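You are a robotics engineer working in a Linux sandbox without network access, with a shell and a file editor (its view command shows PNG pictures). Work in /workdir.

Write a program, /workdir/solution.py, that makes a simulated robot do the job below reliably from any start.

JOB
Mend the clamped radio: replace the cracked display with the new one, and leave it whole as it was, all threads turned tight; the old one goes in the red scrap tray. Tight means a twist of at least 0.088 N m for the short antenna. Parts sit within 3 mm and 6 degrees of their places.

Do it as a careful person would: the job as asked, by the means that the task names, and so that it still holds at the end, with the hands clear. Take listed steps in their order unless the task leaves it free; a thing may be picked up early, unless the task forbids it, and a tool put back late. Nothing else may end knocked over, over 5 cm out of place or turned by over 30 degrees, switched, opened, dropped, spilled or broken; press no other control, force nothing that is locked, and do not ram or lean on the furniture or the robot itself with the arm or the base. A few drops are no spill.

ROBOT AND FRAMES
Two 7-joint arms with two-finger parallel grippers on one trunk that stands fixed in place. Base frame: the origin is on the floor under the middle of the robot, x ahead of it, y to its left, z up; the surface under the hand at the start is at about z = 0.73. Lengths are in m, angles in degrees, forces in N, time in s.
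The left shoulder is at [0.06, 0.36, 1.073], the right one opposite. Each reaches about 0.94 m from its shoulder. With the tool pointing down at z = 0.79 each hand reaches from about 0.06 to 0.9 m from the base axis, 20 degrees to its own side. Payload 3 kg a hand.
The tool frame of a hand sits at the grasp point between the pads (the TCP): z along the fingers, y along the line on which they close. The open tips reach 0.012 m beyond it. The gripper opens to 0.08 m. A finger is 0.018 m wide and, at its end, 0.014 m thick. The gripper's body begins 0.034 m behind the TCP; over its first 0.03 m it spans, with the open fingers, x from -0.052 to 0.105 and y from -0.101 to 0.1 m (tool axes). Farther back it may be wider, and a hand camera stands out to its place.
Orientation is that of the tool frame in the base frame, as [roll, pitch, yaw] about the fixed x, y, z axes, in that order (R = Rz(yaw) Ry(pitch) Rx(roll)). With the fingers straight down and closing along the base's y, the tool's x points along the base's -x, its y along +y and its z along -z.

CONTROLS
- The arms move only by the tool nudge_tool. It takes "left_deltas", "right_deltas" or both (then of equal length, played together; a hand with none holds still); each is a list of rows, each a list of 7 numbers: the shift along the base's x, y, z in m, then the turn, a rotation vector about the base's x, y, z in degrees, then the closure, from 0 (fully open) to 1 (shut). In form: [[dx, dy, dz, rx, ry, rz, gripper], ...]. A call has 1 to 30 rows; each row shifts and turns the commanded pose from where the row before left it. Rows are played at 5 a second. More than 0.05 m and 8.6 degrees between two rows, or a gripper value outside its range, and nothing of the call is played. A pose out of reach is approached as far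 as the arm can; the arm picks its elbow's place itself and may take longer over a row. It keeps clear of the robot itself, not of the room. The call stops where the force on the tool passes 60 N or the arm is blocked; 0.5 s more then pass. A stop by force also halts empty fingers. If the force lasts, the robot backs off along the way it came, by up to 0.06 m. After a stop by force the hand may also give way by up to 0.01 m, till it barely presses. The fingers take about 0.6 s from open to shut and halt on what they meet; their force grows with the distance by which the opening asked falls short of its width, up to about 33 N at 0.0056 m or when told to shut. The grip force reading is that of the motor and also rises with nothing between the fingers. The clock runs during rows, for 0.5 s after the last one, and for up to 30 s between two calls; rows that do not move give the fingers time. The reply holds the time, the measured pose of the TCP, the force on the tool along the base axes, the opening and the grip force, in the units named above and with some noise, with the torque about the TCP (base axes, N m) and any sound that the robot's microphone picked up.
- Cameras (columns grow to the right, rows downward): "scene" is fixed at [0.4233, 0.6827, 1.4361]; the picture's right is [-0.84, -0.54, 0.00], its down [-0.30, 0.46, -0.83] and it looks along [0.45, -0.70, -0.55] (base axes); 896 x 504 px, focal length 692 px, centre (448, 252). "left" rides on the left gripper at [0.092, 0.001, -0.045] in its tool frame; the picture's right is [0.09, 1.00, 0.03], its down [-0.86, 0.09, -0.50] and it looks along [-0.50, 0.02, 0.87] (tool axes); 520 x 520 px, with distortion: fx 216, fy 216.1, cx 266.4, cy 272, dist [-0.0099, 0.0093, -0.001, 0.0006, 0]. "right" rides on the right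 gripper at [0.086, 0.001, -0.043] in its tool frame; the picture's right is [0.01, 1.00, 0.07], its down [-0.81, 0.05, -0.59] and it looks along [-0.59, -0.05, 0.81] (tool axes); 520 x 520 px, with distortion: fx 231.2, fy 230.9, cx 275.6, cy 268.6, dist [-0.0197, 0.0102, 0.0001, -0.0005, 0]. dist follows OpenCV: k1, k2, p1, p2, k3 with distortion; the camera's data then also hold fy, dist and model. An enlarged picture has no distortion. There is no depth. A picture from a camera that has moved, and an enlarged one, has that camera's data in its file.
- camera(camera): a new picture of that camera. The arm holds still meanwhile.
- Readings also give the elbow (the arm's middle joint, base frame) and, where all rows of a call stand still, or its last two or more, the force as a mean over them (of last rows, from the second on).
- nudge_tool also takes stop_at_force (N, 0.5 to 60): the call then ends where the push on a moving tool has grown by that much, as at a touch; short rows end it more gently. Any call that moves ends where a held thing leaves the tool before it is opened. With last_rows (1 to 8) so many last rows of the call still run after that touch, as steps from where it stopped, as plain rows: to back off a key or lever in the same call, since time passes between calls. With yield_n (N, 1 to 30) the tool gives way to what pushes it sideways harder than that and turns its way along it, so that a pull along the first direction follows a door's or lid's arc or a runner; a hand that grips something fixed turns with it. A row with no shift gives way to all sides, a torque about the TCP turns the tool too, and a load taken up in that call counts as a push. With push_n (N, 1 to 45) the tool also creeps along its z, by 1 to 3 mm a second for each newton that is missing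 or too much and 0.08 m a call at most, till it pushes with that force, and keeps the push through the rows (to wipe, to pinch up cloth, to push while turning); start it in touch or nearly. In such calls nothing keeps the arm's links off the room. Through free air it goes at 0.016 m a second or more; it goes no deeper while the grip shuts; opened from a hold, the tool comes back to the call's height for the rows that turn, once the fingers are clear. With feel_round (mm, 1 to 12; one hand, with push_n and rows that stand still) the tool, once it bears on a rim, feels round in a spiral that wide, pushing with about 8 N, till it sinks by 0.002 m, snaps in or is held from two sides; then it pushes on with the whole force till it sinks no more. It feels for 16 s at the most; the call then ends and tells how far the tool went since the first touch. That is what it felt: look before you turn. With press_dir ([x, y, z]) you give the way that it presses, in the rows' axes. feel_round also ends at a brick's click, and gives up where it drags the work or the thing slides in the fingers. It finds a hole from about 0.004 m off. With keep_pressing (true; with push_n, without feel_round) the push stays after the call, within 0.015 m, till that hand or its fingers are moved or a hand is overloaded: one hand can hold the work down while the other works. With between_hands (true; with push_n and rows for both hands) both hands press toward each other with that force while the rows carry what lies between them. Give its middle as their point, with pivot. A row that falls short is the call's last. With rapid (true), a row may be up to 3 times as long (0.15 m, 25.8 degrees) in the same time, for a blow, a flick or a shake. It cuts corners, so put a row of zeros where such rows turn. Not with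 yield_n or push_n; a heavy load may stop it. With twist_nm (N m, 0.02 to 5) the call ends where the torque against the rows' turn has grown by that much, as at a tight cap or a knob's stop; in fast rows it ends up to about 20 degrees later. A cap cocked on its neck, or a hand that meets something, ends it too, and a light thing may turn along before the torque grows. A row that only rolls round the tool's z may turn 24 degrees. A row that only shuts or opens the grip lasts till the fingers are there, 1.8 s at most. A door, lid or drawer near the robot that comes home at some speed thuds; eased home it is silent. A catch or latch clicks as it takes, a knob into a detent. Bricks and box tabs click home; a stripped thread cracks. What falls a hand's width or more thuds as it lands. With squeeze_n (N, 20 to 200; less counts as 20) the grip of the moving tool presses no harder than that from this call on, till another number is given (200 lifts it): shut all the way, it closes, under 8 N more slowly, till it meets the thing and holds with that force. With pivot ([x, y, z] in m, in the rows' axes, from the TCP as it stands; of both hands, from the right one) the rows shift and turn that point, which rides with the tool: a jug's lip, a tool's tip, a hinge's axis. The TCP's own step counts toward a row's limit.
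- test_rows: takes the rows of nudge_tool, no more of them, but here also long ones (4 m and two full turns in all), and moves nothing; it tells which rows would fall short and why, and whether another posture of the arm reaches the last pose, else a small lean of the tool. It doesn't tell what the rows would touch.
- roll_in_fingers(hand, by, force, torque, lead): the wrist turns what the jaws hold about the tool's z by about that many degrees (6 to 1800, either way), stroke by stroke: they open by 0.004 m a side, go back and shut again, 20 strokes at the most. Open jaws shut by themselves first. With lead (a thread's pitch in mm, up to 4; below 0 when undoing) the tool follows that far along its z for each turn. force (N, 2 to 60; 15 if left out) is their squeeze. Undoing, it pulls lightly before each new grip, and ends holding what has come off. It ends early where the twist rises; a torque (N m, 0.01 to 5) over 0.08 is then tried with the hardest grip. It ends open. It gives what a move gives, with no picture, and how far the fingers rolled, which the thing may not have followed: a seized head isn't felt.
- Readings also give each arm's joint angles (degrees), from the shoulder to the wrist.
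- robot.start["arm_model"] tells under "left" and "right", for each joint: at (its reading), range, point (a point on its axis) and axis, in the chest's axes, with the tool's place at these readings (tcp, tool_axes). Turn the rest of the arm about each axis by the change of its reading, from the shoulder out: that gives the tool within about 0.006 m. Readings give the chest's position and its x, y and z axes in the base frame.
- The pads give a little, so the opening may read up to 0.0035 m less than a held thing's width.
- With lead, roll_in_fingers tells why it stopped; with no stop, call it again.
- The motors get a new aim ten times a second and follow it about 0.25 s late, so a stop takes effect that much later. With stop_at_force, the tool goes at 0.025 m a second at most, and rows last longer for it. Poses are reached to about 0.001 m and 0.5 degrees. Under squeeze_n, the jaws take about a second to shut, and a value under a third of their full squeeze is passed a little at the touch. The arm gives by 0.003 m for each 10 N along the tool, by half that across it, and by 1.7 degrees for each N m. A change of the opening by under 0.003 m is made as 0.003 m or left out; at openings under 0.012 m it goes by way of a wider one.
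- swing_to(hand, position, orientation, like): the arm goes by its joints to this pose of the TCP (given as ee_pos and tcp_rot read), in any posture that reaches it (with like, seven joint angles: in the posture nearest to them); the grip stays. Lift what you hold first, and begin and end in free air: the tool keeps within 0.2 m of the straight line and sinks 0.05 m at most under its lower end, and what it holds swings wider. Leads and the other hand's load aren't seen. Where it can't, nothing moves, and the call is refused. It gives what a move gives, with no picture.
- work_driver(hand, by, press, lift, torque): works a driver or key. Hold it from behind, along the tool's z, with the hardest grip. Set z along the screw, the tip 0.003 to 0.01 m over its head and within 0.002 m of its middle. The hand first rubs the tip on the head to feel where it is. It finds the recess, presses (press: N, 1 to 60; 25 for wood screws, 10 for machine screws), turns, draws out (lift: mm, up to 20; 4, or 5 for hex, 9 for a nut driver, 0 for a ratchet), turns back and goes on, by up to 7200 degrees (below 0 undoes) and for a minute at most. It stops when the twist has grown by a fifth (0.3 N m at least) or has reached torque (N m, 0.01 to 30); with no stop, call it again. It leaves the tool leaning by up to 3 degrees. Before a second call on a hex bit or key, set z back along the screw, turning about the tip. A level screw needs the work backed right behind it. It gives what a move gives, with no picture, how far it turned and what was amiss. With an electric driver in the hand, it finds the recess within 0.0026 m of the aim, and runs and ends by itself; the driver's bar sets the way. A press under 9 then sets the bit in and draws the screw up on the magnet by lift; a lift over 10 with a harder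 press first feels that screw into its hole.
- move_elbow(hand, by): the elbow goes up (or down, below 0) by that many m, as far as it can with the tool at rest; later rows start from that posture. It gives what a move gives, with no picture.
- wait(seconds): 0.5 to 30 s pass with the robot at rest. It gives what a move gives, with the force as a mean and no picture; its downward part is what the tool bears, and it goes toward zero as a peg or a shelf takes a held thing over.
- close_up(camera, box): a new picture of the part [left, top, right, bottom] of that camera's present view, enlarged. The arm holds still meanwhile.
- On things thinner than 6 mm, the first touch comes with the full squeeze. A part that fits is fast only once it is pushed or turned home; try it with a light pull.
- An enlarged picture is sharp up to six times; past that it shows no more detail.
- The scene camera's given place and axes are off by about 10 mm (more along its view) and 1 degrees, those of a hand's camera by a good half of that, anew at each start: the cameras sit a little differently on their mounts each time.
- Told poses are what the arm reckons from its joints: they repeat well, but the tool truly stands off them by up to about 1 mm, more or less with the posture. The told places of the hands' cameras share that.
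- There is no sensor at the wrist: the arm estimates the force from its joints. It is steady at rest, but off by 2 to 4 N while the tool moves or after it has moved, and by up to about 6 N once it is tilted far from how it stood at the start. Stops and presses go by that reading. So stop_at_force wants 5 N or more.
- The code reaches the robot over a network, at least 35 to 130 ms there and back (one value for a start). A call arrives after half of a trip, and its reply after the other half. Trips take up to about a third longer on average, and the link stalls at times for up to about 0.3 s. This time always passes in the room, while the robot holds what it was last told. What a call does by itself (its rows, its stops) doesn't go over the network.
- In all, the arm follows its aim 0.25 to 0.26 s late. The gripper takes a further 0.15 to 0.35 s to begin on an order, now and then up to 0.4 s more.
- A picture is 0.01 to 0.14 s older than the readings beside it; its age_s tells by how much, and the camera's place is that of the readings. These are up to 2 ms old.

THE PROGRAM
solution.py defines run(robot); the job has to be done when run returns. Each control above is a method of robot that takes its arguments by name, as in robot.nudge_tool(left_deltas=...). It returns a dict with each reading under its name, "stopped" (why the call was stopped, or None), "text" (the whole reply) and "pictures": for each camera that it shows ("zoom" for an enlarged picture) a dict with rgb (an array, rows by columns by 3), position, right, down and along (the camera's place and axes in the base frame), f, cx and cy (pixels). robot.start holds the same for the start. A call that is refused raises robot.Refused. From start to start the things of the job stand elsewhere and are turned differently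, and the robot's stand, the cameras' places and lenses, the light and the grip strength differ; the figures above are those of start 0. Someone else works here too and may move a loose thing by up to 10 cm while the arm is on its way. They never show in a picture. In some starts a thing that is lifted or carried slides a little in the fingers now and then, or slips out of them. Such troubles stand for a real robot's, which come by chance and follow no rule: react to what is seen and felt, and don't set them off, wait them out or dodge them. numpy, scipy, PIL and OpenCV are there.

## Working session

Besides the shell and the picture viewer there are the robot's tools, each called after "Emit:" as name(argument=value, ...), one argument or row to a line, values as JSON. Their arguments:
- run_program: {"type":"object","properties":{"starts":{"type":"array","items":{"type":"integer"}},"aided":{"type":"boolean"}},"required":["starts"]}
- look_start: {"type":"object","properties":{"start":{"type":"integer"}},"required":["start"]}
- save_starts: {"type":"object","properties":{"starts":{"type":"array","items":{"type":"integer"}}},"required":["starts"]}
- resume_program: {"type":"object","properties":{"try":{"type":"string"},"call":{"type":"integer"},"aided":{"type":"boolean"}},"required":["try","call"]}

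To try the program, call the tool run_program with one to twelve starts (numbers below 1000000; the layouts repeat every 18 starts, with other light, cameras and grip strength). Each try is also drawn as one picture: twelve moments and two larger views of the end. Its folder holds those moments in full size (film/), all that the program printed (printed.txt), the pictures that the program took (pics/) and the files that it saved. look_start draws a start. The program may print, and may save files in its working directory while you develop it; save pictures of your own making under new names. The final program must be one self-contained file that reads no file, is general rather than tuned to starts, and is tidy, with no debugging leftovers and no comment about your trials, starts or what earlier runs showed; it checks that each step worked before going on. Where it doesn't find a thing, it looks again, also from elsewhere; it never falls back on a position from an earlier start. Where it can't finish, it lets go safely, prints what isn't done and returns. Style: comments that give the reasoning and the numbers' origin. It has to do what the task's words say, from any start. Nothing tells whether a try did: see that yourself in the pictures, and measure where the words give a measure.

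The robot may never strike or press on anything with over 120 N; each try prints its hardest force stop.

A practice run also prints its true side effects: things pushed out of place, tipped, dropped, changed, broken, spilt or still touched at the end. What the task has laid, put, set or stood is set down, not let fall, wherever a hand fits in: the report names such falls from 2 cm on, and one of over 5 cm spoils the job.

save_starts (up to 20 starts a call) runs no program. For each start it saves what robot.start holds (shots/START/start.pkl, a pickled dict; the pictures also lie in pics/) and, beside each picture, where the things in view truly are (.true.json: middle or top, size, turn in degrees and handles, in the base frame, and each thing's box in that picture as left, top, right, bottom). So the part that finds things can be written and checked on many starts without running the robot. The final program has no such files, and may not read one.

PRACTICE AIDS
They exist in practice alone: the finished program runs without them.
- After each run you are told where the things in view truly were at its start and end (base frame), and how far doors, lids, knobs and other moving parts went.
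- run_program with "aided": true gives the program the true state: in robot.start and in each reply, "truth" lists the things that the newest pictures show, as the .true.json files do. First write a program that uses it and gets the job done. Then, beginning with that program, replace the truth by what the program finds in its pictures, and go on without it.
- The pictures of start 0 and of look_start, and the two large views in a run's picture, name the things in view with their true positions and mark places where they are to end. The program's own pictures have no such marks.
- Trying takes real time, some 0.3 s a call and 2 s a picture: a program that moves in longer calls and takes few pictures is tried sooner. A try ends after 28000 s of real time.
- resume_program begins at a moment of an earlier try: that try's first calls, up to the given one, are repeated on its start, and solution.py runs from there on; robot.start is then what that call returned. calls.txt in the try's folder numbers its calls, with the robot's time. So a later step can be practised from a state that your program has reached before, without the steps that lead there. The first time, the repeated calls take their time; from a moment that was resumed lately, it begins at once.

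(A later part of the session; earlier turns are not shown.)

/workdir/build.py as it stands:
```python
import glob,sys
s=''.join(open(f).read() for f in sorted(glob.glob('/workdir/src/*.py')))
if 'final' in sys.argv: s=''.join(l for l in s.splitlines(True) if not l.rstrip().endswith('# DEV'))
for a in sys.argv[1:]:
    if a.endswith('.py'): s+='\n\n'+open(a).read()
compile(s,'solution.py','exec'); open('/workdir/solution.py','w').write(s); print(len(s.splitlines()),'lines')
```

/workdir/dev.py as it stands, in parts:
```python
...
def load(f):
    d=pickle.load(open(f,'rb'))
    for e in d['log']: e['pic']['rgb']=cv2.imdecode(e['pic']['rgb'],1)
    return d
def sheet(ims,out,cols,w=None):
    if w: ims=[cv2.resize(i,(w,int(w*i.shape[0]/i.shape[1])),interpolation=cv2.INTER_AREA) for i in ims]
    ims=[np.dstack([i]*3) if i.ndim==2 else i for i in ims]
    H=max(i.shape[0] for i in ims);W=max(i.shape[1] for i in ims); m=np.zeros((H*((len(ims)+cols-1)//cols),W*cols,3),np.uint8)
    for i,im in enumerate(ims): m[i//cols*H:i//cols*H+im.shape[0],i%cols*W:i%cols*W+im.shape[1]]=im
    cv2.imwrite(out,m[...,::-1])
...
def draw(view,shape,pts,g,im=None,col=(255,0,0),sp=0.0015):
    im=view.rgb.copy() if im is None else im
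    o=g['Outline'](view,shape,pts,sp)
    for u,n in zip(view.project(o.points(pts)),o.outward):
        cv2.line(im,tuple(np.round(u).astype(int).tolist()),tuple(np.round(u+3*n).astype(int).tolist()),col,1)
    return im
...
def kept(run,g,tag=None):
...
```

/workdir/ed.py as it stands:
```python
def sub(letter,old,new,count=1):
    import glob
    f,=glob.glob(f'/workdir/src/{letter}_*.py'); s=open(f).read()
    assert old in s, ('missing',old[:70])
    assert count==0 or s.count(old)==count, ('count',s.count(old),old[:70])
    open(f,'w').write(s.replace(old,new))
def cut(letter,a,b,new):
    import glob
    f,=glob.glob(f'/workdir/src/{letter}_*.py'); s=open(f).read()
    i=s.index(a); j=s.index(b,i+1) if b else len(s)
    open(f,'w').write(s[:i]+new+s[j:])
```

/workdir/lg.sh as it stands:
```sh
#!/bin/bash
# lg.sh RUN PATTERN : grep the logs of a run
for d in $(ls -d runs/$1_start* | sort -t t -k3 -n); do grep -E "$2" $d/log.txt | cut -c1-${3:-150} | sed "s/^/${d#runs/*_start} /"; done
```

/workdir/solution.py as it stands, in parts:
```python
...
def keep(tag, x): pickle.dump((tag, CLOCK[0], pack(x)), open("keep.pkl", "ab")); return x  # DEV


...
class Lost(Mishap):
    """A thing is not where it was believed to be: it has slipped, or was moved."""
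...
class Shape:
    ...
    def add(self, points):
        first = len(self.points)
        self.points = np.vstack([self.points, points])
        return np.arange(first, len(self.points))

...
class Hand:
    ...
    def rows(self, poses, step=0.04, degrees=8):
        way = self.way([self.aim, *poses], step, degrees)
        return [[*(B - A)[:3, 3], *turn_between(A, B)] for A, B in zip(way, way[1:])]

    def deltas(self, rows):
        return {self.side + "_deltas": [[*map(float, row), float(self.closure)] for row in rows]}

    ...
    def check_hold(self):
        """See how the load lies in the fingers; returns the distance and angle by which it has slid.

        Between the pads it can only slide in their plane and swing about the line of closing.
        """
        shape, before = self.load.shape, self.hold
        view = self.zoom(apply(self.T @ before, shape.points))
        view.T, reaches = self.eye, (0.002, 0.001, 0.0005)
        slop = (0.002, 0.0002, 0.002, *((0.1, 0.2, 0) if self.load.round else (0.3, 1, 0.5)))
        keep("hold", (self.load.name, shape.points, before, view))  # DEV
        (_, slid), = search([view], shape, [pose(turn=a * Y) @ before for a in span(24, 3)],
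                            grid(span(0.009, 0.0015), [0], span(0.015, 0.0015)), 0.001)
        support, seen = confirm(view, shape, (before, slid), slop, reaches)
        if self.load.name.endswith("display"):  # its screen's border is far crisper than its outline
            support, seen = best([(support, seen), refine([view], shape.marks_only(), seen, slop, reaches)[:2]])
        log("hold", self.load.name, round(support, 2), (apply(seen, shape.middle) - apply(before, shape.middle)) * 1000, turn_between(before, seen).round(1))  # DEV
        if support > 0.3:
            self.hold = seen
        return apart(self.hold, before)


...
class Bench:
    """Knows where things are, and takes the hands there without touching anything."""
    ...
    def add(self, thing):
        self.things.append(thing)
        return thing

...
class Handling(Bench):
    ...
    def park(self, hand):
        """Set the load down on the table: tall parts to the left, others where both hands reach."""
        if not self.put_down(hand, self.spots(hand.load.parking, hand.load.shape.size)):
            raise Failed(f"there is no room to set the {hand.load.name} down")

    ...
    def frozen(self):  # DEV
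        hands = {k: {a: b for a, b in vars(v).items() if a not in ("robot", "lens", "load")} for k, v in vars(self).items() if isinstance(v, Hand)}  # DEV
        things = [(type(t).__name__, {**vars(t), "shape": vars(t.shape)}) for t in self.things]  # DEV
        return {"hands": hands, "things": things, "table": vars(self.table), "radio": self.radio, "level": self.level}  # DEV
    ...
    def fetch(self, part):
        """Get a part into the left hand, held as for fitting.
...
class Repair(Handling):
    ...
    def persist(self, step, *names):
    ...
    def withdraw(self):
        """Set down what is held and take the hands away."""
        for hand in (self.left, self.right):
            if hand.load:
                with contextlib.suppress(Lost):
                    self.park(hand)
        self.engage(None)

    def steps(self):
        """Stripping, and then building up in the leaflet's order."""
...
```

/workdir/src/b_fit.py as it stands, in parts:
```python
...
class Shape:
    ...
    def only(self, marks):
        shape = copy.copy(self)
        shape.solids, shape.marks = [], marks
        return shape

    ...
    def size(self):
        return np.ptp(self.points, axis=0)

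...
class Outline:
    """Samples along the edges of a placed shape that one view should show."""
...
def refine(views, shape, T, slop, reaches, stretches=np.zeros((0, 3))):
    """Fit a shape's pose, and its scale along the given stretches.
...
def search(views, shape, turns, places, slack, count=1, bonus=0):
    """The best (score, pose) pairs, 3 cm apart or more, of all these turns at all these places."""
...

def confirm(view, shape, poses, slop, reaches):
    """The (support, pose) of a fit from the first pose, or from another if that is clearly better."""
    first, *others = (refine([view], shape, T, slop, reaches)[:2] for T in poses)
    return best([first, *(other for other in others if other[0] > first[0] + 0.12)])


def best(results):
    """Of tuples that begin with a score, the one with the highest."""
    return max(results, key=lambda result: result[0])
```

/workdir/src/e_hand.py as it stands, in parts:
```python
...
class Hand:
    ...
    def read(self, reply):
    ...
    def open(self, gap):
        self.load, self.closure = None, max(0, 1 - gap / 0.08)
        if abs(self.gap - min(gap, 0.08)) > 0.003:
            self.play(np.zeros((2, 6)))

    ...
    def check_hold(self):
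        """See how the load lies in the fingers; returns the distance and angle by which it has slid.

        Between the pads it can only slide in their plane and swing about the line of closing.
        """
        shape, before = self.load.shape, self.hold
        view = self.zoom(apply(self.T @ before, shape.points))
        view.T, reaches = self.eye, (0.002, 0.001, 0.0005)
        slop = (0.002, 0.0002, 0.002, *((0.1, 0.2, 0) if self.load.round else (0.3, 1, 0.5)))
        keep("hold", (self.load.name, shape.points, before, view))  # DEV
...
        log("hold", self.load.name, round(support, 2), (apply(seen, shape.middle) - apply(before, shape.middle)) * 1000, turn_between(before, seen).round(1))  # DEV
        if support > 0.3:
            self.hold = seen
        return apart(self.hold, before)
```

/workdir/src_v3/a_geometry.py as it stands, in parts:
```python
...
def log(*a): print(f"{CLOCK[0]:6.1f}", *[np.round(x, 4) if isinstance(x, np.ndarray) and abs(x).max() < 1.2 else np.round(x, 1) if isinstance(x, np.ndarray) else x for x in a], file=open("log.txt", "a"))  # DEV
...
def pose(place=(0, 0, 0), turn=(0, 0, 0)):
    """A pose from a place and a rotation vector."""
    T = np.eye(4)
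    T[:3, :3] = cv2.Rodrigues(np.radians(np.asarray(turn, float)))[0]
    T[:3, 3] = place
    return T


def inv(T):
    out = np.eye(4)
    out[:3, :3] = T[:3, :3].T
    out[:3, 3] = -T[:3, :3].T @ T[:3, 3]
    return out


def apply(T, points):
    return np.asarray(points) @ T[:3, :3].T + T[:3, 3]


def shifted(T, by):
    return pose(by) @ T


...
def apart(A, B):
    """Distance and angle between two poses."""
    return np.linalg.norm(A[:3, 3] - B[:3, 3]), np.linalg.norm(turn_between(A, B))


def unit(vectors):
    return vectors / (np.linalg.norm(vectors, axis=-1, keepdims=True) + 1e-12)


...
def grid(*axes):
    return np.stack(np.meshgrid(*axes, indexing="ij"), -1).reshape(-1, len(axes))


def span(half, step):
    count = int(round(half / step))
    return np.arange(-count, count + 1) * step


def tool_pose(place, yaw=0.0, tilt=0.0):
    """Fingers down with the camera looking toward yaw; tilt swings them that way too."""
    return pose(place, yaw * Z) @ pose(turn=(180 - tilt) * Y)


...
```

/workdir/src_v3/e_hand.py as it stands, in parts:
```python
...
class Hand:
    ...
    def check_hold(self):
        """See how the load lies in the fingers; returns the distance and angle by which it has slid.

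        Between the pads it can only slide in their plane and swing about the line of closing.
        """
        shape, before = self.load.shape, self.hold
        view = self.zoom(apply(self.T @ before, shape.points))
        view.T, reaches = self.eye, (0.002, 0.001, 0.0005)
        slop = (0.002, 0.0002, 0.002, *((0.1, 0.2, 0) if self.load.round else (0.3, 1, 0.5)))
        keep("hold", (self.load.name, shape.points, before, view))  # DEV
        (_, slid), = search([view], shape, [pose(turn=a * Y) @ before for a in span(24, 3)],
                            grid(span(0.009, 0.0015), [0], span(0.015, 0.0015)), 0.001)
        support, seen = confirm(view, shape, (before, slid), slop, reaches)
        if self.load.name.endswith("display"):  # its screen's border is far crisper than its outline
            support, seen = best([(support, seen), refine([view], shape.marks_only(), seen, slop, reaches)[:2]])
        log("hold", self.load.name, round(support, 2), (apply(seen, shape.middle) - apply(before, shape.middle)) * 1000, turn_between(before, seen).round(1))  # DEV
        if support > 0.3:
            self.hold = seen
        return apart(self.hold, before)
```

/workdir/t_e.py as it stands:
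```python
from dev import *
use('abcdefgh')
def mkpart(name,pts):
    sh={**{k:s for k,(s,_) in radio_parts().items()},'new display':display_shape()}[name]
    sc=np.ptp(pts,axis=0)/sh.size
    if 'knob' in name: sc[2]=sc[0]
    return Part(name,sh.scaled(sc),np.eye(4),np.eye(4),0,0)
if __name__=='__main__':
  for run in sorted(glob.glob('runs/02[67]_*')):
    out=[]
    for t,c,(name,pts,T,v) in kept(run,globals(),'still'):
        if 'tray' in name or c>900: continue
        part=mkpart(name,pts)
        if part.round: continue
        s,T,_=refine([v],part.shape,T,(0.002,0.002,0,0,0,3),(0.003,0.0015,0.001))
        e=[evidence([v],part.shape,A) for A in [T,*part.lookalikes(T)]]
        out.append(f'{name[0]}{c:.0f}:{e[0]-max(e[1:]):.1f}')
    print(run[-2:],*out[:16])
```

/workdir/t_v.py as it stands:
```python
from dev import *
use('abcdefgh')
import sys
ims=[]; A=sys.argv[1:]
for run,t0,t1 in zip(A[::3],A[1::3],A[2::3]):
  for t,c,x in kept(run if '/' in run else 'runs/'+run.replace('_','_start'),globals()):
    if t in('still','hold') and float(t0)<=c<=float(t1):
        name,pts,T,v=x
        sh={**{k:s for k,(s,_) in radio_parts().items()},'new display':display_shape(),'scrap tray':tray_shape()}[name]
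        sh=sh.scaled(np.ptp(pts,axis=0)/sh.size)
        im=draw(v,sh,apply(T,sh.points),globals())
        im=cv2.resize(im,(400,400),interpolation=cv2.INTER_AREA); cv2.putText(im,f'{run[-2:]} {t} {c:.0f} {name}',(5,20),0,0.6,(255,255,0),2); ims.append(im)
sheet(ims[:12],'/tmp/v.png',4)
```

View /tmp/v.png

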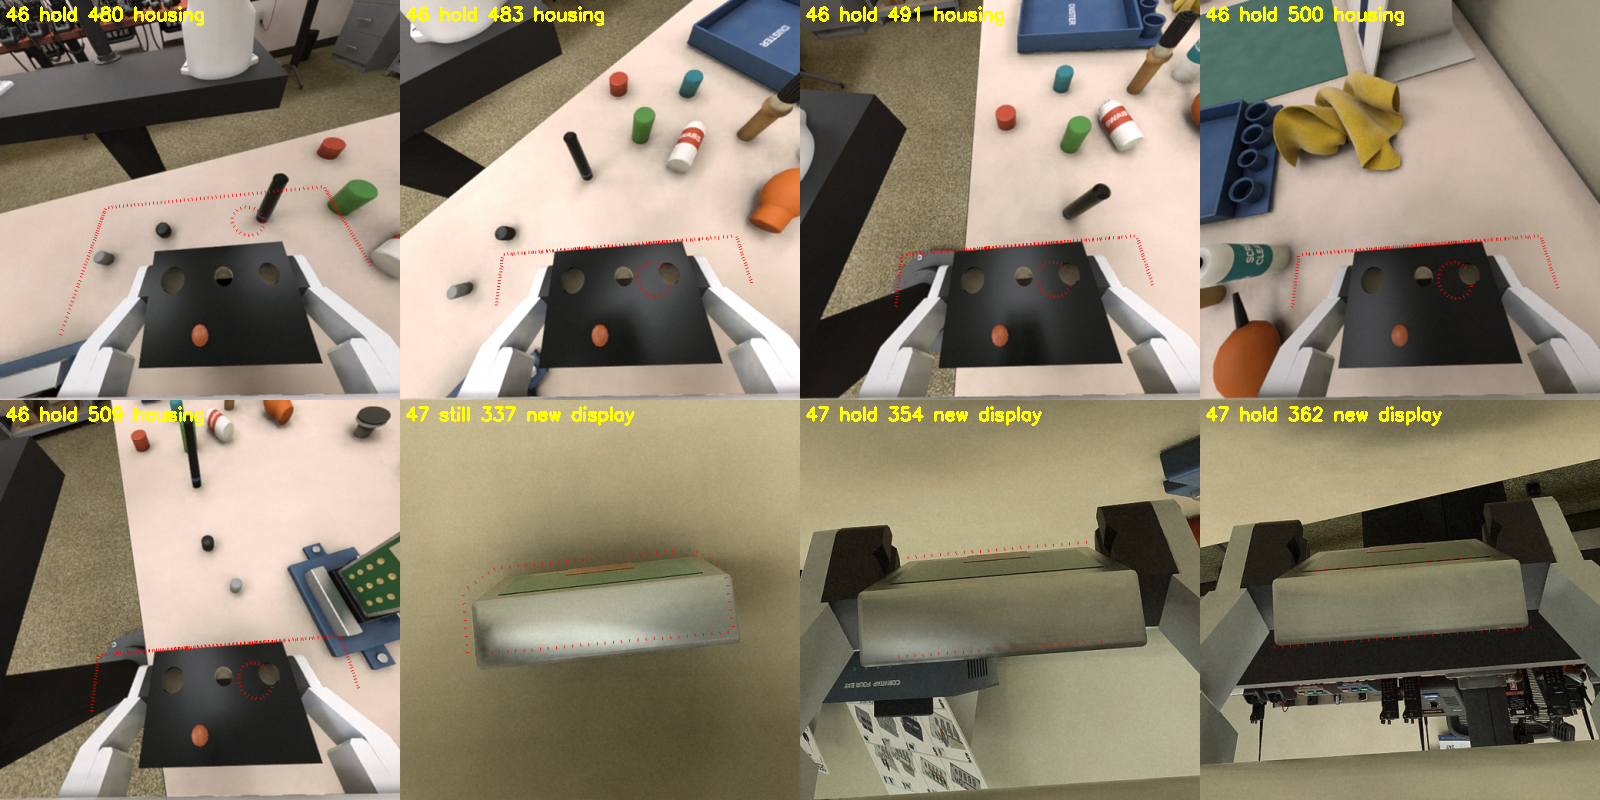

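```bash
cd /workdir && python - <<'E'
from ed import *
cut('e','''        (_, slid), = search([view], shape, [pose(turn=a * Y) @ before''','''        log("hold"''','''        down = unit(-self.T[2, :3] * (1, 0, 1))
        far = [pose(turn=angle * Y) @ shifted(before, by * down)
               for angle, by in grid(span(72, 12), np.arange(0, shape.size.max() / 2, 0.01))]
        (_, far), = search([view], shape, far, grid(span(0.006, 0.003), [0], span(0.006, 0.003)), 0.002)
        shifts = grid(span(0.009, 0.0015), [0], span(0.009, 0.0015))
        slid = [search([view], shape, [pose(turn=angle * Y) @ T for angle in span(15, 3)], shifts, 0.001)[0][1]
                for T in (before, far)]
        support, seen = confirm(view, shape, (before, *slid), slop, reaches)
        if self.load.name.endswith("display") and apart(inv(seen), self.load.grip)[1] < 15:
            # Its screen faces the camera then, and has a far crisper border than its body.
            support, seen = best([(support, seen), refine([view], shape.only(shape.marks), seen, slop, reaches)[:2]])
''')
E
cat > t_h.py <<'E'
from t_e import *
import t_e,sys,re
G=vars(t_e); G['keep']=lambda t,x:x
for run in sorted(glob.glob(sys.argv[1])):
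    out=[]; L=open(run+'/log.txt').read()
    for t,c,(name,pts,T,v) in kept(run,G,'hold'):
        if c>900: continue
        h=Hand.__new__(Hand); h.load=mkpart(name,pts); h.hold=T; h.eye=v.T; h.zoom=lambda p:v
        h.T=tool_pose((0,0,0),0,-70 if run.endswith('46') and c>470 else 0)
        res=[]; G['log']=lambda *a: res.append(a[2])
        d,a=h.check_hold()
        if d>0.003 or a>3 or res[0]<0.5: out.append(f'{name[:3]}{c:.0f}:{res[0]} {d*1000:.0f}mm {a:.0f}d')
    print(run[-2:],*out[:8],sep=' | ')
E
time python t_h.py 'runs/02[67]_*'
```

```text
t3 | cha575:0.52 3mm 0d | ant671:0.44 1mm 0d
t5 | vol224:0.39 1mm 0d | vol229:0.7 4mm 0d | cha250:0.88 5mm 6d | cha254:0.88 5mm 3d | new356:1.0 43mm 60d | vol487:0.78 7mm 0d | ant522:0.45 2mm 0d
37 | ant515:0.37 2mm 0d
38 | vol209:0.88 4mm 0d | cha232:0.88 5mm 0d | cha236:0.88 4mm 0d | cha428:0.71 6mm 9d | vol461:0.71 6mm 6d
42
43 | cha257:0.95 1mm 9d | hou439:0.82 15mm 6d
46 | vol217:0.82 3mm 0d | cha240:0.92 4mm 0d | hou480:0.65 36mm 0d | hou483:0.67 56mm 31d | hou491:0.6 56mm 31d | hou500:0.46 0mm 0d | hou509:0.47 0mm 0d
47 | vol216:0.97 4mm 0d | cha241:0.91 4mm 0d | new354:0.99 9mm 9d | new453:0.99 4mm 0d
48 | vol209:0.61 7mm 12d | cha232:0.96 6mm 3d | cha237:0.8 3mm 0d | cha425:0.84 5mm 0d | vol528:0.78 4mm 0d | ant575:0.43 1mm 0d
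49 | ant457:0.42 0mm 0d
50 | cha308:0.83 3mm 0d | ant532:0.38 1mm 0d
51
52 | new400:0.68 5mm 1d | cha497:1.0 3mm 0d | vol531:0.97 3mm 0d | ant569:0.45 1mm 0d
53
real	0m22.106s
user	0m21.759s
sys	0m0.376s
```

```bash
cd /workdir && python - <<'E'
from ed import *
cut('b','def confirm(','def best(','''def confirm(view, shape, poses, slop, reaches):
    """The (support, pose) of a fit from the first pose, or from another if that is clearly better."""
    fits = [refine([view], shape, T, slop, reaches)[:2] for T in poses]
    matched = [support * len(Outline(view, shape, apply(T, shape.points), 0.001)) for support, T in fits]
    return best(other for other, length in zip(fits, matched)
                if other is fits[0] or (other[0] > fits[0][0] + 0.12 and length > 1.2 * matched[0]))


''')
E
sed -i "s/if 'knob' in name: sc\[2\]=sc\[0\]/if 'knob' in name and OLD: sc[2]=np.ptp(pts[:,2])\/(0.017 if 'vol' in name else 0.02)/; s/^def mkpart/OLD=True\ndef mkpart/" t_e.py
python - <<'E'
s=open('/workdir/t_h.py').read()
s=s.replace("out=[];","out=[]; last={};").replace("        h=Hand.__new__","        if 'knob' in name: T=last.get(name,T)\n        h=Hand.__new__").replace("d,a=h.check_hold()","d,a=h.check_hold(); last[name]=h.hold")
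open('/workdir/t_h.py','w').write(s)
E
python t_h.py 'runs/02[67]_*'
```

```text
t3 | cha514:0.83 6mm 0d | cha546:0.83 16mm 75d | cha575:0.64 2mm 39d | cha599:0.74 4mm 36d | ant671:0.44 1mm 0d
t5 | vol487:0.61 8mm 0d | ant522:0.45 2mm 0d
37 | ant515:0.37 2mm 0d
38
42
43 | hou439:0.82 15mm 6d
46 | hou480:0.65 36mm 0d | hou483:0.67 56mm 31d | hou491:0.6 56mm 31d | hou500:0.46 0mm 0d | hou509:0.47 0mm 0d
47 | new453:0.99 4mm 0d
48 | cha237:0.96 1mm 9d | ant575:0.43 1mm 0d
49 | ant457:0.42 0mm 0d
50 | cha464:0.91 1mm 12d | ant532:0.38 1mm 0d
51
52 | new400:0.68 5mm 1d | vol531:0.9 3mm 0d | ant569:0.45 1mm 0d
53 | vol618:0.84 3mm 3d
```

```bash
cd /workdir && cat > t_h2.py <<'E'
from t_e import *
import t_e,sys,re
G=vars(t_e); G['keep']=lambda t,x:x
ims=[]
for run in sorted(glob.glob('runs/02[67]_*'))[1:]:
    last={}
    for t,c,(name,pts,T,v) in kept(run,G,'hold'):
        if c>900: continue
        if 'knob' in name: T=last.get(name,T)
        h=Hand.__new__(Hand); h.load=mkpart(name,pts); h.hold=T; h.eye=v.T; h.zoom=lambda p:v
        h.T=tool_pose((0,0,0)); res=[]; G['log']=lambda *a: res.append(a[2])
        if not ('knob' in name or (name=='antenna' and run[-2:] in('37','50') and c>400) or (run[-2:]=='52' and 399<c<401)): continue
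        d,a=h.check_hold(); last[name]=h.hold; sh=h.load.shape
        if d>0.003 or a>3 or res[0]<0.4:
            s,A,_=refine([v],sh,T,(0.002,0.0002,0.002,0.1,0.2,0),(0.002,0.001,0.0005))
            im=draw(v,sh,apply(T,sh.points),G,sp=0.0005); draw(v,sh,apply(h.hold,sh.points),G,im,(0,255,0),sp=0.0005)
            im=cv2.resize(im,(450,450),interpolation=cv2.INTER_AREA); cv2.putText(im,f'{run[-2:]} {c:.0f} {s:.2f} {res[0]}',(5,20),0,0.6,(255,255,0),2); ims.append(im)
sheet(ims[:8],'/tmp/v.png',4)
E
python t_h2.py
```

```text
(no output)
```

View /tmp/v.png

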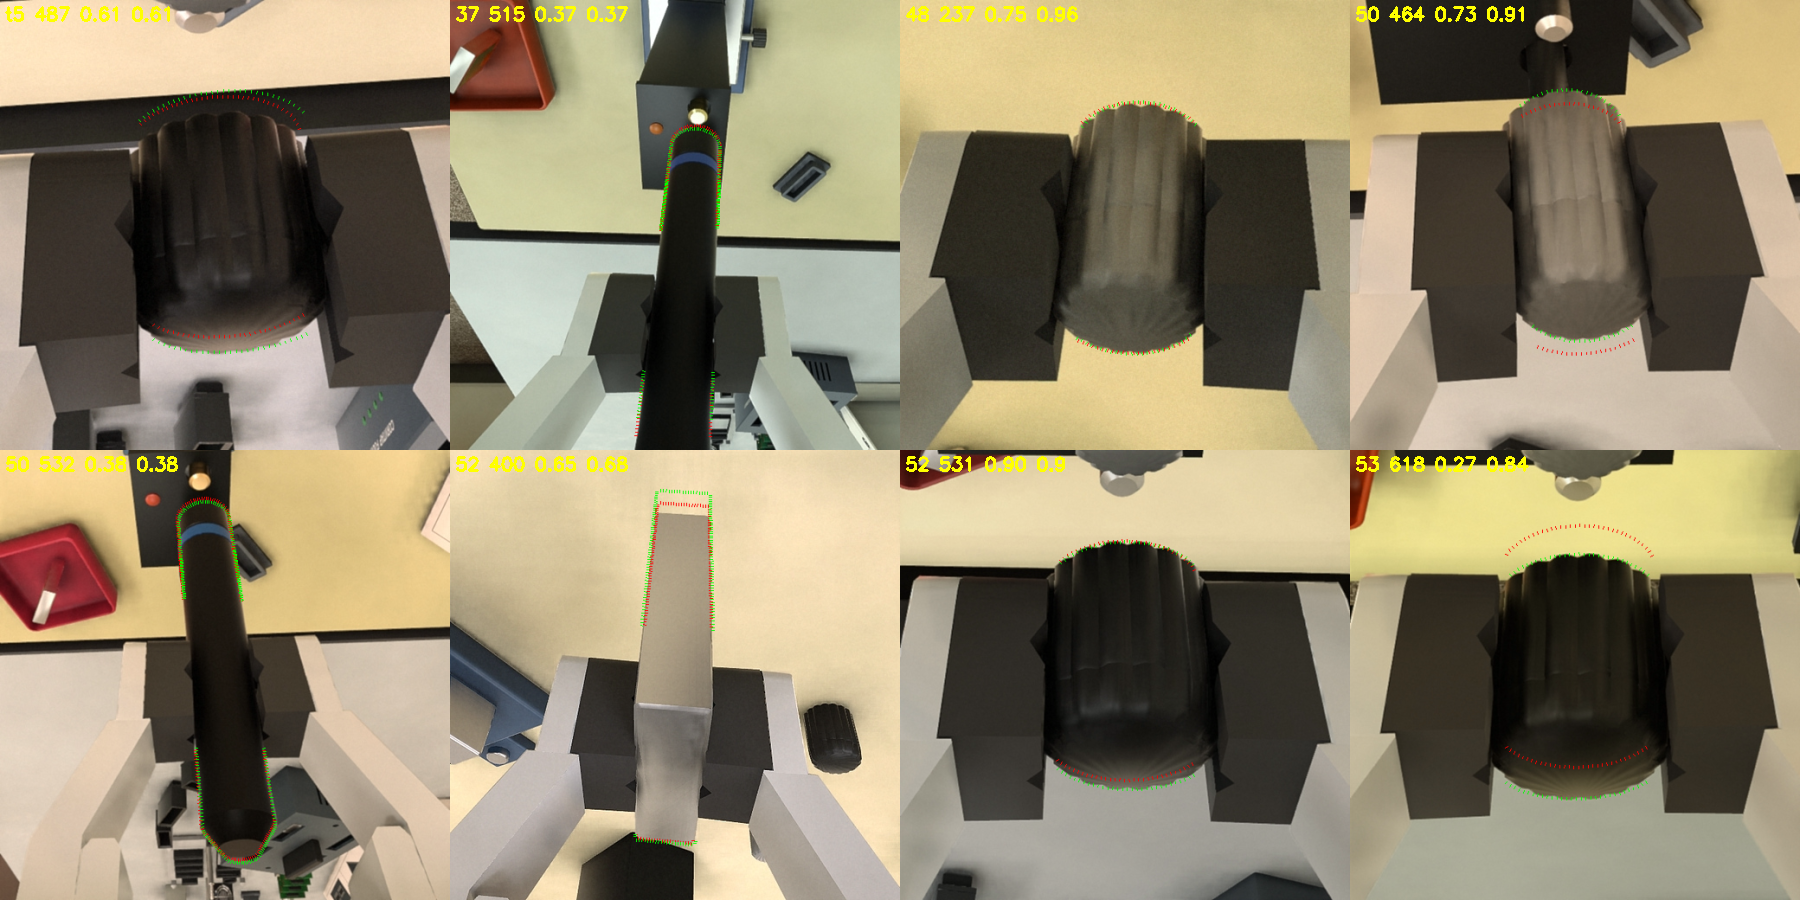

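```bash
cd /workdir && cat > tries.py <<'E'
import glob,sys,re
for run in sorted(glob.glob(f'runs/{sys.argv[1]}_*'),key=lambda r:int(r.split('start')[1])):
    L=open(run+'/log.txt').read(); out=[]
    for blk in L.split('=====')[1:]:
        if blk.startswith(' fit'): out.append(f"{blk.split()[2][:3]}:{blk.count(' slide ')}")
    print(run[5:],*out,'rec',L.count('RECOVER'),'t',L.strip().split('\n')[-1].split()[0],open(run+'/printed.txt').read().strip()[-400:].split('. Not done')[0][:110])
E
python tries.py '02[67]'; ./lg.sh 027 'hold (chan|vol)' 90 | awk '$2>400' | head -22
```

```text
026_start3 new:1 hou:1 cha:1 vol:1 ant:1 rec 2 t 764.8 The radio is mended.
026_start5 new:1 hou:1 cha:1 vol:1 ant:1 rec 0 t 639.4 The radio is mended.
027_start37 new:1 hou:1 cha:1 vol:1 ant:1 rec 0 t 620.7 The radio is mended.
027_start38 new:2 hou:1 cha:1 vol:1 ant:3 rec 0 t 596.8 The radio is mended.
027_start42 new:1 hou:1 cha:1 vol:1 ant:1 rec 0 t 603.9 The radio is mended.
027_start43 new:1 hou:441 rec 7 t 2561.2 Stopped: the housing does not go on, also after trying again
027_start46 new:1 hou:0 rec 8 t 518.3 Stopped: the housing is not where it should be, also after trying again
027_start47 new:0 rec 7 t 457.3 Stopped: the place for the new display is not free, also after trying again
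027_start48 new:1 hou:1 cha:2 vol:4 ant:4 rec 2 t 681.5 The radio is mended.
027_start49 new:1 hou:1 cha:1 vol:1 ant:1 rec 0 t 546.3 The radio is mended.
027_start50 new:1 hou:1 cha:1 vol:1 ant:1 rec 0 t 651.8 The radio is mended.
027_start51 new:1 hou:1 cha:1 vol:2 ant:2 rec 2 t 676.3 The radio is mended.
027_start52 new:1 hou:1 cha:1 vol:1 ant:1 rec 1 t 661.8 The radio is mended.
027_start53 new:1 hou:1 cha:1 vol:1 ant:1 rec 3 t 746.7 The radio is mended.
37  441.5 hold channel knob 0.92 [-0.0744  0.0229  0.8472] [-0.  0.  0.]
37  477.6 hold volume knob 0.75 [-0.5926  0.0304  1.1198] [-0.  0.  0.]
38  427.7 hold channel knob 0.95 [-0.3244  0.0646  0.8967] [-0.  0. -0.]
38  460.9 hold volume knob 0.84 [0.2 0.1 1.3] [-0. -0. -0.]
42  413.7 hold channel knob 0.95 [-0.4 -0.   1.5] [-0. -0. -0.]
42  446.8 hold volume knob 0.79 [0.2 0.  1.7] [-0.  0.  0.]
48  420.7 hold channel knob 0.79 [ 3.  -0.1 -0.2] [  0. -12.  -0.]
48  424.8 hold channel knob 0.88 [-1.0265  0.0552  0.8464] [ 0. -0.  0.]
48  443.6 hold channel knob 0.7 [2.5 0.  0.1] [-0.  0. -0.]
48  528.5 hold volume knob 0.77 [-1.9 -0.1  1.2] [-0.  0.  0.]
49  422.2 hold volume knob 0.9 [ 0.1448 -0.0848  1.1254] [0. 0. 0.]
50  463.5 hold channel knob 0.96 [0.4 0.1 1.4] [ 0. -0.  0.]
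50  496.2 hold volume knob 0.87 [0.3434 0.1274 1.1493] [-0.  0.  0.]
51  495.9 hold channel knob 0.87 [-0.2 -0.1  1.3] [-0. -0.  0.]
51  529.5 hold volume knob 0.9 [ 0.  -0.   1.5] [ 0.  0. -0.]
52  497.1 hold channel knob 0.92 [0.8 0.1 1.3] [ 0. -0.  0.]
52  531.4 hold volume knob 0.9 [0.6703 0.089  0.6741] [-0.  0. -0.]
53  584.3 hold channel knob 0.96 [-3.3  0.1  1.9] [-0. -0.  0.]
53  618.0 hold volume knob 0.88 [-3.2  0.   1.5] [ 0. -0.  0.]
```

```bash
cd /workdir && python - <<'E'
from ed import *
sub('e','''        down = unit(-self.T[2, :3] * (1, 0, 1))
''','''        down = unit(-self.T[2, :3] * (1, 0, 1))
        swings = not self.load.name.endswith("knob")  # too little of a knob shows to tell
''')
sub('e','span(72, 12)','span(72 * swings, 12)')
sub('e','''        slid = [search([view], shape, [pose(turn=angle * Y) @ T for angle in span(15, 3)], shifts, 0.001)[0][1]
                for T in (before, far)]
''','''        turns = np.array([pose(turn=angle * Y) for angle in span(15 * swings, 3)])
        slid = [search([view], shape, turns @ T, shifts, 0.001)[0][1] for T in (before, far)]
''')
sub('e','''        if support > 0.3:
            self.hold = seen''','''        if support > (0.3 if swings else 0.65):
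            self.hold = seen''')
E
cat > drop.py <<'E'


# ---- practice only: let go of parts on purpose, to exercise the recovery
TRUTH = {}
_read, _play, _close, _locate = Hand.read, Hand.play, Hand.close, Bench.locate
def truth(name):
    t = TRUTH.get({"housing": "radio housing", "antenna": "short antenna"}.get(name, name))
    return t and (t["centre"], t.get("tilt"), t.get("yaw"), t.get("foot_top_z"), t["when"])
def read(self, reply):
    for t in reply.get("truth") or []:
        TRUTH[t["name"]] = {**t, "when": reply.get("time_s")}
    return _read(self, reply)
def close(self, part, grip):
    self.budget = None
    _close(self, part, grip)
    if part.name not in DROPPED and RNG.random() < CHANCE:
        self.budget = RNG.uniform(0.03, 0.6 if part.name == "housing" else 0.4)
def play(self, rows, **options):
    if self.load and getattr(self, "budget", None) is not None:
        way = np.cumsum(np.linalg.norm(np.array(rows)[:, :3], axis=1))
        if way[-1] > self.budget:
            k = int(np.searchsorted(way, self.budget)); part = self.load; self.budget = None
            self.load = None
            side = self.side + "_deltas"
            first = self.deltas(rows[:k])[side]
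            self.closure = max(0, 1 - (self.gap + 0.012) / 0.08)
            both = first + self.deltas(list(rows[k:k + 2]) + [np.zeros(6)])[side]
            if len(both) > 30:
                self.robot.nudge_tool(**{side: both[:-15][:30]})
                if both[30:-15]: self.robot.nudge_tool(**{side: both[30:-15]})
                both = both[-15:]
            self.read(self.robot.nudge_tool(**{side: both}))
            DROPPED.add(part.name); self.aim = self.T
            log("DROP", part.name, self.T[:3, 3])
            raise Lost(part, self)
        self.budget -= way[-1]
    return _play(self, rows, **options)
def locate(self, thing, near, views=None):
    keep("bench", self.frozen()); keep("near", near)
    try:
        _locate(self, thing, near, views)
    finally:
        log("TRUTH", thing.name, truth(thing.name), "found", None if thing.T is None else thing.middle)
        keep("truth", (thing.name, truth(thing.name)))
Hand.read, Hand.play, Hand.close, Bench.locate = read, play, close, locate
CHANCE, LAST = 1.0, 6
def run(robot):
    global RNG, DROPPED
    RNG, DROPPED = np.random.default_rng(int(robot.start["pictures"]["left"]["rgb"].sum())), set()
    repair = Repair(robot)
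    for what, *step in repair.steps()[:LAST]:
        try:
            log("=====", what)
            if len(step) > 1 and repair.parts[step[1]].T is None: continue
            repair.persist(*step)
            if LAST == 6 and what.startswith("take off"):
                part = repair.parts[step[1]]
                repair.persist(lambda: (repair.fetch(part), repair.park(repair.left)))
                log("PARKED", part.name, truth(part.name), part.middle)
        except (Failed, robot.Refused) as error:
            log("FAILED", what, error); print("FAILED", error)
            repair.missing.clear()
            with contextlib.suppress(Failed, Mishap, robot.Refused):
                repair.withdraw()
E
python build.py drop.py && python -m pyflakes solution.py 2>/dev/null | head; python -c "import solution"
```

```text
1840 lines
```

Emit:
run_program(
  starts=[0,4],
  aided=true,
)

```text
start 0: the program ran to its end; ended at 922 s after 651 calls; force stops 0; side effects: mend cracked was dropped, not set down; picture: runs/028_start0/film.png
truly, at the start (base frame, m): new display middle [0.9, -0.13, 0.75], turned 23.0 degrees; radio housing middle [0.699, 0.078, 0.825], turned -87.0 degrees; channel knob middle [0.706, 0.076, 0.897], turned -87.0 degrees; volume knob middle [0.707, 0.057, 0.896], turned -87.0 degrees; short antenna middle [0.705, 0.099, 0.93], turned -87.0 degrees; cracked display middle [0.692, 0.077, 0.856], turned -87.0 degrees; red scrap tray top [0.671, -0.069, 0.734], turned -139.0 degrees; brush cap middle [0.578, 0.395, 0.749], turned 93.0 degrees; scrap tray middle [0.671, -0.069, 0.741], turned -139.0 degrees; display holder middle [0.78, -0.185, 0.738], turned 35.0 degrees; tube cap middle [0.563, 0.467, 0.74],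 turned 137.0 degrees; battery pocket middle [0.602, -0.517, 0.755], turned -122.0 degrees
truly, at the end (base frame, m): new display middle [0.9, -0.13, 0.75], turned 23.0 degrees; radio housing middle [0.63, 0.229, 0.791], turned -150.0 degrees; channel knob middle [0.579, 0.091, 0.737], turned 73.0 degrees; volume knob middle [0.55, 0.15, 0.738], turned 99.0 degrees; short antenna middle [0.55, 0.29, 0.773], turned -55.0 degrees; cracked display middle [0.758, -0.011, 0.735], turned -75.0 degrees; red scrap tray top [0.671, -0.07, 0.734], turned -139.0 degrees; bottle cap middle [0.516, 0.537, 0.742], turned 121.0 degrees; dusting brush middle [0.63, 0.532, 0.77], turned -142.0 degrees; battery pocket middle [0.602, -0.517, 0.755], turned -122.0 degrees; tube cap middle [0.563, 0.467, 0.74], turned 137.0 degrees; brush cap middle [0.578, 0.395, 0.749], turned 93.0 degrees; cleaning caddy middle [0.63, 0.669, 0.743], turned -93.0 degrees
FAILED no hand can take the channel knob as it lies
FAILED no hand can bring the cracked display to the tray

start 4: the program ran to its end; ended at 767 s after 512 calls; force stops 1, the hardest at 158 N; side effects: none; picture: runs/028_start4/film.png
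truly, at the start (base frame, m): new display middle [0.506, -0.213, 0.749], turned 76.0 degrees; radio housing middle [0.558, 0.008, 0.827], turned -92.0 degrees; channel knob middle [0.565, 0.006, 0.901], turned -92.0 degrees; volume knob middle [0.564, -0.013, 0.9], turned -92.0 degrees; short antenna middle [0.566, 0.028, 0.935], turned -92.0 degrees; cracked display middle [0.551, 0.008, 0.859], turned -92.0 degrees; red scrap tray top [0.652, -0.075, 0.731], turned 82.0 degrees; swab tube middle [0.594, 0.315, 0.76], turned -78.0 degrees; display holder middle [0.707, -0.217, 0.736], turned 43.0 degrees; tube cap middle [0.425, 0.361, 0.737], turned 115.0 degrees; air blower middle [0.663, 0.361, 0.777], turned -145.0 degrees; brush cap middle [0.497, 0.416, 0.746], turned 85.0 degrees
truly, at the end (base frame, m): new display middle [0.506, -0.213, 0.749], turned 76.0 degrees; radio housing middle [0.54, 0.17, 0.791], turned -150.0 degrees; channel knob middle [0.451, 0.149, 0.738], turned -60.0 degrees; volume knob middle [0.421, 0.088, 0.737], turned -28.0 degrees; short antenna middle [0.43, 0.23, 0.773], turned -135.0 degrees; cracked display middle [0.653, -0.075, 0.752], turned -119.0 degrees; red scrap tray top [0.652, -0.075, 0.732], turned 82.0 degrees; scrap tray middle [0.652, -0.075, 0.738], turned 82.0 degrees; display holder middle [0.707, -0.217, 0.736], turned 43.0 degrees; leaflet middle [0.843, 0.089, 0.855], turned -95.0 degrees; antenna holder middle [0.708, 0.188, 0.74], turned -120.0 degrees; battery pocket middle [0.454, -0.641, 0.759], turned -56.0 degrees; battery pocket middle [0.553, -0.66, 0.759], turned -130.0 degrees; swab tube middle [0.594, 0.315, 0.76], turned -78.0 degrees; air blower middle [0.663, 0.361, 0.777], turned -145.0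 degrees
```

```bash
cd /workdir && grep -E "!!|DROP|TRUTH|RECOVER|FAILED|PARKED|off |seat|locate" runs/028_start4/log.txt | cut -c1-170; grep -B6 -A3 "passed its\|limit" runs/028_start4/log.txt | cut -c1-200
```

```text
  50.5 locate scrap tray 0.75 [ 0.6525 -0.0754  0.7279]
  50.5 TRUTH scrap tray ([0.652, -0.075, 0.738], 0, 82.0, [0.728, 0.748], 50.5) found [ 0.6525 -0.0754  0.7389]
  77.7 locate new display 0.75 [ 0.5071 -0.2131  0.7279]
  77.7 TRUTH new display ([0.506, -0.213, 0.749], 0, 76.0, [0.728, 0.77], None) found [ 0.5071 -0.2131  0.7489]
  77.7 ===== take off the antenna
 186.2 !! None it has come off its thread and is still held [0.5653 0.0269 0.9678]
 192.1 !! thud None [0.4949 0.1331 0.8821]
 192.1 DROP antenna [0.4949 0.1331 0.8821]
 192.1 RECOVER the antenna is not where it should be
 222.0 locate antenna 0.76 [0.4991 0.1271 0.7279]
 222.0 TRUTH antenna ([0.499, 0.127, 0.773], 0, 175.0, [0.728, 0.819], None) found [0.4991 0.1271 0.7732]
 248.7 PARKED antenna ([0.43, 0.23, 0.773], 0, -135.0, [0.728, 0.819], None) [0.4295 0.2302 0.7732]
 248.7 ===== take off the volume knob
 261.2 !! pop None [ 0.5643 -0.0124  0.9409]
 270.6 DROP volume knob [0.4208 0.0891 0.7401]
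 270.6 RECOVER the volume knob is not where it should be
 273.9 off 0.005171073389539266 0.14142134726244107 [27.2, -37.5, -13.6, 146.3, -8.8, 70.6, 4.3] [ 1.7 -1.6 -3. ]
 273.9 TRUTH volume knob ([0.421, 0.09, 0.737], 0, -77.0, [0.728, 0.746], 273.9) found None
 273.9 RECOVER the left hand did not get where it was sent
 304.1 locate volume knob 0.72 [0.4208 0.0888 0.7279]
 304.1 TRUTH volume knob ([0.421, 0.09, 0.737], 0, -77.0, [0.728, 0.746], None) found [0.4208 0.0888 0.7365]
 329.9 PARKED volume knob ([0.421, 0.088, 0.737], 0, -28.0, [0.728, 0.746], None) [0.4207 0.089  0.7365]
 329.9 ===== take off the channel knob
 343.8 !! pop None [0.5651 0.0061 0.9417]
 352.6 !! None stopped in row 17 (left hand): the force on the tool passed its limit at 158 N (the readin [0.4501 0.1494 0.74  ]
 352.6 DROP channel knob [0.4501 0.1494 0.74  ]
 352.6 RECOVER the channel knob is not where it should be
 384.5 locate channel knob 0.77 [0.4497 0.1484 0.7482]
 384.5 TRUTH channel knob ([0.45, 0.149, 0.738], 0, -30.0, [0.728, 0.749], None) found [0.4497 0.1484 0.738 ]
 474.4 RECOVER the channel knob is not where it should be
 506.3 locate channel knob 0.79 [0.5109 0.1869 0.7348]
 506.3 TRUTH channel knob ([0.519, 0.181, 0.735], 89, -127.0, [0.725, 0.745], None) found [0.5191 0.181  0.7348]
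 570.1 PARKED channel knob ([0.451, 0.149, 0.738], 0, -60.0, [0.728, 0.749], None) [0.4512 0.1493 0.738 ]
 570.1 ===== take off the housing
 593.0 !! thud None [0.5586 0.0084 1.0416]
 593.0 DROP housing [0.5586 0.0084 1.0416]
 593.0 RECOVER the housing is not where it should be
 602.7 seat housing 0.61 [ 0.3073 -0.7899  0.9056]
 656.0 PARKED housing ([0.54, 0.17, 0.791], 0, -150.0, [0.728, 0.854], None) [0.5395 0.1703 0.7914]
 678.0 !! thud None [ 0.6056 -0.0372  0.9449]
 678.0 DROP cracked display [ 0.6056 -0.0372  0.9449]
 678.0 RECOVER the cracked display is not where it should be
 714.9 locate cracked display 0.83 [0.333  0.0175 0.7699]
 714.9 TRUTH cracked display ([0.332, 0.019, 0.749], 180, -20.0, [0.728, 0.77], None) found [0.333  0.0175 0.7489]
 343.8 !! pop None [0.5651 0.0061 0.9417]
 343.8 hold channel knob 0.92 [ 0.4997 -0.0265  0.0697] [ 0. -0.  0.]
 343.8 plan channel knob 16 0.0
 343.8 placing channel knob left [0.4504 0.1498 0.7421] [  0.   0. -30.]
 343.8 route 21 21 21 21 21 20 20 15 15 15 13 12 5 5 5 5 5
 348.7 hold channel knob 0.92 [ 0.0582  0.0051 -0.0624] [ 0. -0.  0.]
 352.6 !! None stopped in row 17 (left hand): the force on the tool passed its limit at 158 N (the readin [0.4501 0.1494 0.74  ]
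 352.6 DROP channel knob [0.4501 0.1494 0.74  ]
 352.6 RECOVER the channel knob is not where it should be
 384.5   ways [0.73 0.77 0.28 0.31 0.18 0.19] [0. 0. 0. 0. 0. 0.]
```

```bash
cd /workdir && grep -E "DROP|TRUTH|RECOVER|FAILED|PARKED|off  |seat|locate|plan" runs/028_start0/log.txt | cut -c1-150
```

```text
  52.6 locate scrap tray 0.72 [ 0.6714 -0.0693  0.7298]
  52.6 TRUTH scrap tray ([0.671, -0.069, 0.741], 0, -139.0, [0.73, 0.752], 52.6) found [ 0.6714 -0.0693  0.7408]
  78.1 locate new display 0.68 [ 0.8994 -0.1301  0.7298]
  78.1 TRUTH new display ([0.9, -0.13, 0.75], 0, 23.0, [0.73, 0.77], None) found [ 0.8994 -0.1301  0.7501]
 180.6 plan antenna 5 0.0
 183.3 DROP antenna [0.6613 0.1532 0.8999]
 183.3 RECOVER the antenna is not where it should be
 212.8 locate antenna 0.74 [0.6648 0.1486 0.7298]
 212.8 TRUTH antenna ([0.665, 0.149, 0.773], 0, -145.0, [0.73, 0.817], None) found [0.6648 0.1486 0.7735]
 218.3 plan antenna 276 1.6
 232.9 plan antenna 6 0.6
 256.4 plan antenna 5 0.0
 267.4 PARKED antenna ([0.55, 0.29, 0.773], 0, -55.0, [0.73, 0.817], None) [0.549  0.2902 0.7735]
 282.0 plan volume knob 17 0.0
 284.9 DROP volume knob [0.628  0.1033 0.899 ]
 284.9 RECOVER the volume knob is not where it should be
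 316.3 locate volume knob 0.76 [0.6343 0.0994 0.7463]
 316.3 TRUTH volume knob ([0.635, 0.1, 0.738], 0, -67.0, [0.73, 0.747], None) found [0.6343 0.0994 0.7381]
 320.0 plan volume knob 496 12.7
 335.9 plan volume knob 20 11.2
 356.7 plan volume knob 523 7.8
 375.7 plan volume knob 20 3.0
 406.1 plan volume knob 17 0.0
 418.2 PARKED volume knob ([0.55, 0.15, 0.738], 180, 99.0, [0.73, 0.747], None) [0.5502 0.149  0.7381]
 431.9 plan channel knob 16 0.0
 434.3 DROP channel knob [0.6658 0.1175 0.927 ]
 434.3 RECOVER the channel knob is not where it should be
 449.8 seat channel knob 0.16 [-0.7 -2.   4.4]
 477.8 locate channel knob 0.66 [0.579  0.0887 0.737 ]
 477.8 TRUTH channel knob ([0.588, 0.093, 0.737], 88, 109.0, [0.727, 0.747], None) found [0.5881 0.0922 0.737 ]
 482.1 plan channel knob 570 8.4
 495.8 plan channel knob 20 8.2
 509.6 plan channel knob 614 8.1
 523.0 plan channel knob 18 8.1
 537.3 plan channel knob 404 8.0
 549.2 plan channel knob 18 8.0
 564.6 plan channel knob 396 6.5
 582.9 RECOVER the channel knob is not where it should be
 620.0 locate channel knob 0.52 [0.6073 0.1882 0.737 ]
 620.0 TRUTH channel knob ([0.611, 0.18, 0.737], 88, 0.0, [0.727, 0.747], None) found [0.6075 0.1784 0.737 ]
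 624.2 plan channel knob 412 8.1
 638.5 plan channel knob 18 8.1
 655.6 plan channel knob 404 8.0
 667.8 plan channel knob 18 8.0
 682.1 plan channel knob 600 8.1
 695.3 plan channel knob 18 8.1
 709.7 plan channel knob 404 8.0
 722.0 plan channel knob 18 8.0
 737.1 plan channel knob 396 8.1
 749.5 plan channel knob 18 8.1
 760.2 FAILED take off the channel knob no hand can take the channel knob as it lies
 788.2 plan housing 7 0.0
 795.0 DROP housing [0.6693 0.2405 0.8638]
 795.0 RECOVER the housing is not where it should be
 832.7 locate housing 0.76 [0.6728 0.2415 0.7298]
 832.7 TRUTH housing ([0.673, 0.241, 0.791], 0, -150.0, [0.73, 0.852], None) found [0.6728 0.2415 0.791 ]
 850.7 plan housing 7 0.0
 859.8 PARKED housing ([0.63, 0.229, 0.791], 0, -150.0, [0.73, 0.852], None) [0.6308 0.23   0.791 ]
 877.2 plan cracked display 9 0.8
 879.9 DROP cracked display [0.6795 0.0109 0.9535]
 879.9 RECOVER the cracked display is not where it should be
 914.5 locate cracked display 0.83 [ 0.7388 -0.0167  0.7354]
 914.5 TRUTH cracked display ([0.758, -0.011, 0.735], 90, -75.0, [0.73, 0.74], None) found [ 0.7583 -0.0112  0.7354]
 922.3 plan cracked display 0 inf
 922.3 plan cracked display 0 inf
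 922.3 FAILED put the cracked display in the tray no hand can bring the cracked display to the tray
```

```bash
cd /workdir && grep -n "158" runs/028_start4/calls.txt | cut -c1-500 | head; grep -nE " 35[0-3]\.[0-9]| 34[89]\.[0-9]" runs/028_start4/calls.txt | cut -c1-260 | head; sed -n '/ 384.5 TRUTH/,/ 474.4 RECOVER/p' runs/028_start4/log.txt | cut -c1-130
```

```text
158:158 289.5 s nudge_tool
215:215 348.7 s nudge_tool
216:216 348.7 s close_up
217:217 352.6 s nudge_tool
 384.5 TRUTH channel knob ([0.45, 0.149, 0.738], 0, -30.0, [0.728, 0.749], None) found [0.4497 0.1484 0.738 ]
 390.8 roll guess [8.] 48 [31.0, -52.1, -52.4, 144.3, -40.9, 57.6, 3.0] [0.45  0.558 1.12 ]
 392.3 untwist [31.0, -52.1, -52.4] [3.5, -35.5, -30.8] 0.0002
 392.3 plan channel knob 2524 12.4
 392.3 pick channel knob right [0.4497 0.1484 0.7429] [30. -0. 90.]
 400.3 mount right [-9.2 -0.9  1. ] 0.95
 407.1 still channel knob 0.94 [ 0.4601 -1.0035  0.    ] 0.0
 414.7 close channel knob 0.0129 0.0139 1
 415.9 plan channel knob 21 11.8
 415.9 placing channel knob right [ 0.3834 -0.0334  0.7381] [ 32.  32. -45.]
 415.9 route 4 13 16 18 19 19 19 19 18 17 14 9 9 9 9 9 9 9 9 9 9 9 9 9 9
 423.5 hold channel knob 1.0 [ 1.8 -0.  -1. ] [-0.  0. -0.]
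 427.7 set down channel knob 6.3
 430.0 still channel knob 0.94 [-1.6  0.7  0. ] 0.6
 435.9 untwist [10.1, -38.0, -36.5] [-15.2, -31.6, -13.5] 0.0002
 435.9 plan channel knob 883 8.6
 435.9 pick channel knob left [ 0.3779 -0.0283  0.7429] [  7.   7. -45.]
 442.7 still channel knob 0.97 [-1.1708  0.872   0.    ] 0.1
 449.7 close channel knob 0.0129 0.0139 1
 450.9 plan channel knob 16 8.2
 450.9 placing channel knob left [0.45  0.15  0.743] [   9.   -5. -120.]
 450.9 route 4 4 4 4 4 4 4 6 8 8 8 8 6 6 5 4 5
 455.4 hold channel knob 0.79 [-0.9409  0.0279  0.3364] [-0.  0. -0.]
 459.8 set down channel knob -0.2
 462.1 still channel knob 0.84 [0.3023 0.1604 0.    ] 1.5
 467.4 plan channel knob 634 8.1
 467.4 pick channel knob left [0.4502 0.15   0.7429] [  -0.    0. -120.]
 474.4 still channel knob 0.0 [0. 0. 0.] 0.0
 474.4 RECOVER the channel knob is not where it should be
```

```bash
cd /workdir && sed -i 's/^OLD=True/OLD=False/' t_e.py && python t_v.py 028_0 375 395 028_4 430 475
```

```text
(no output)
```

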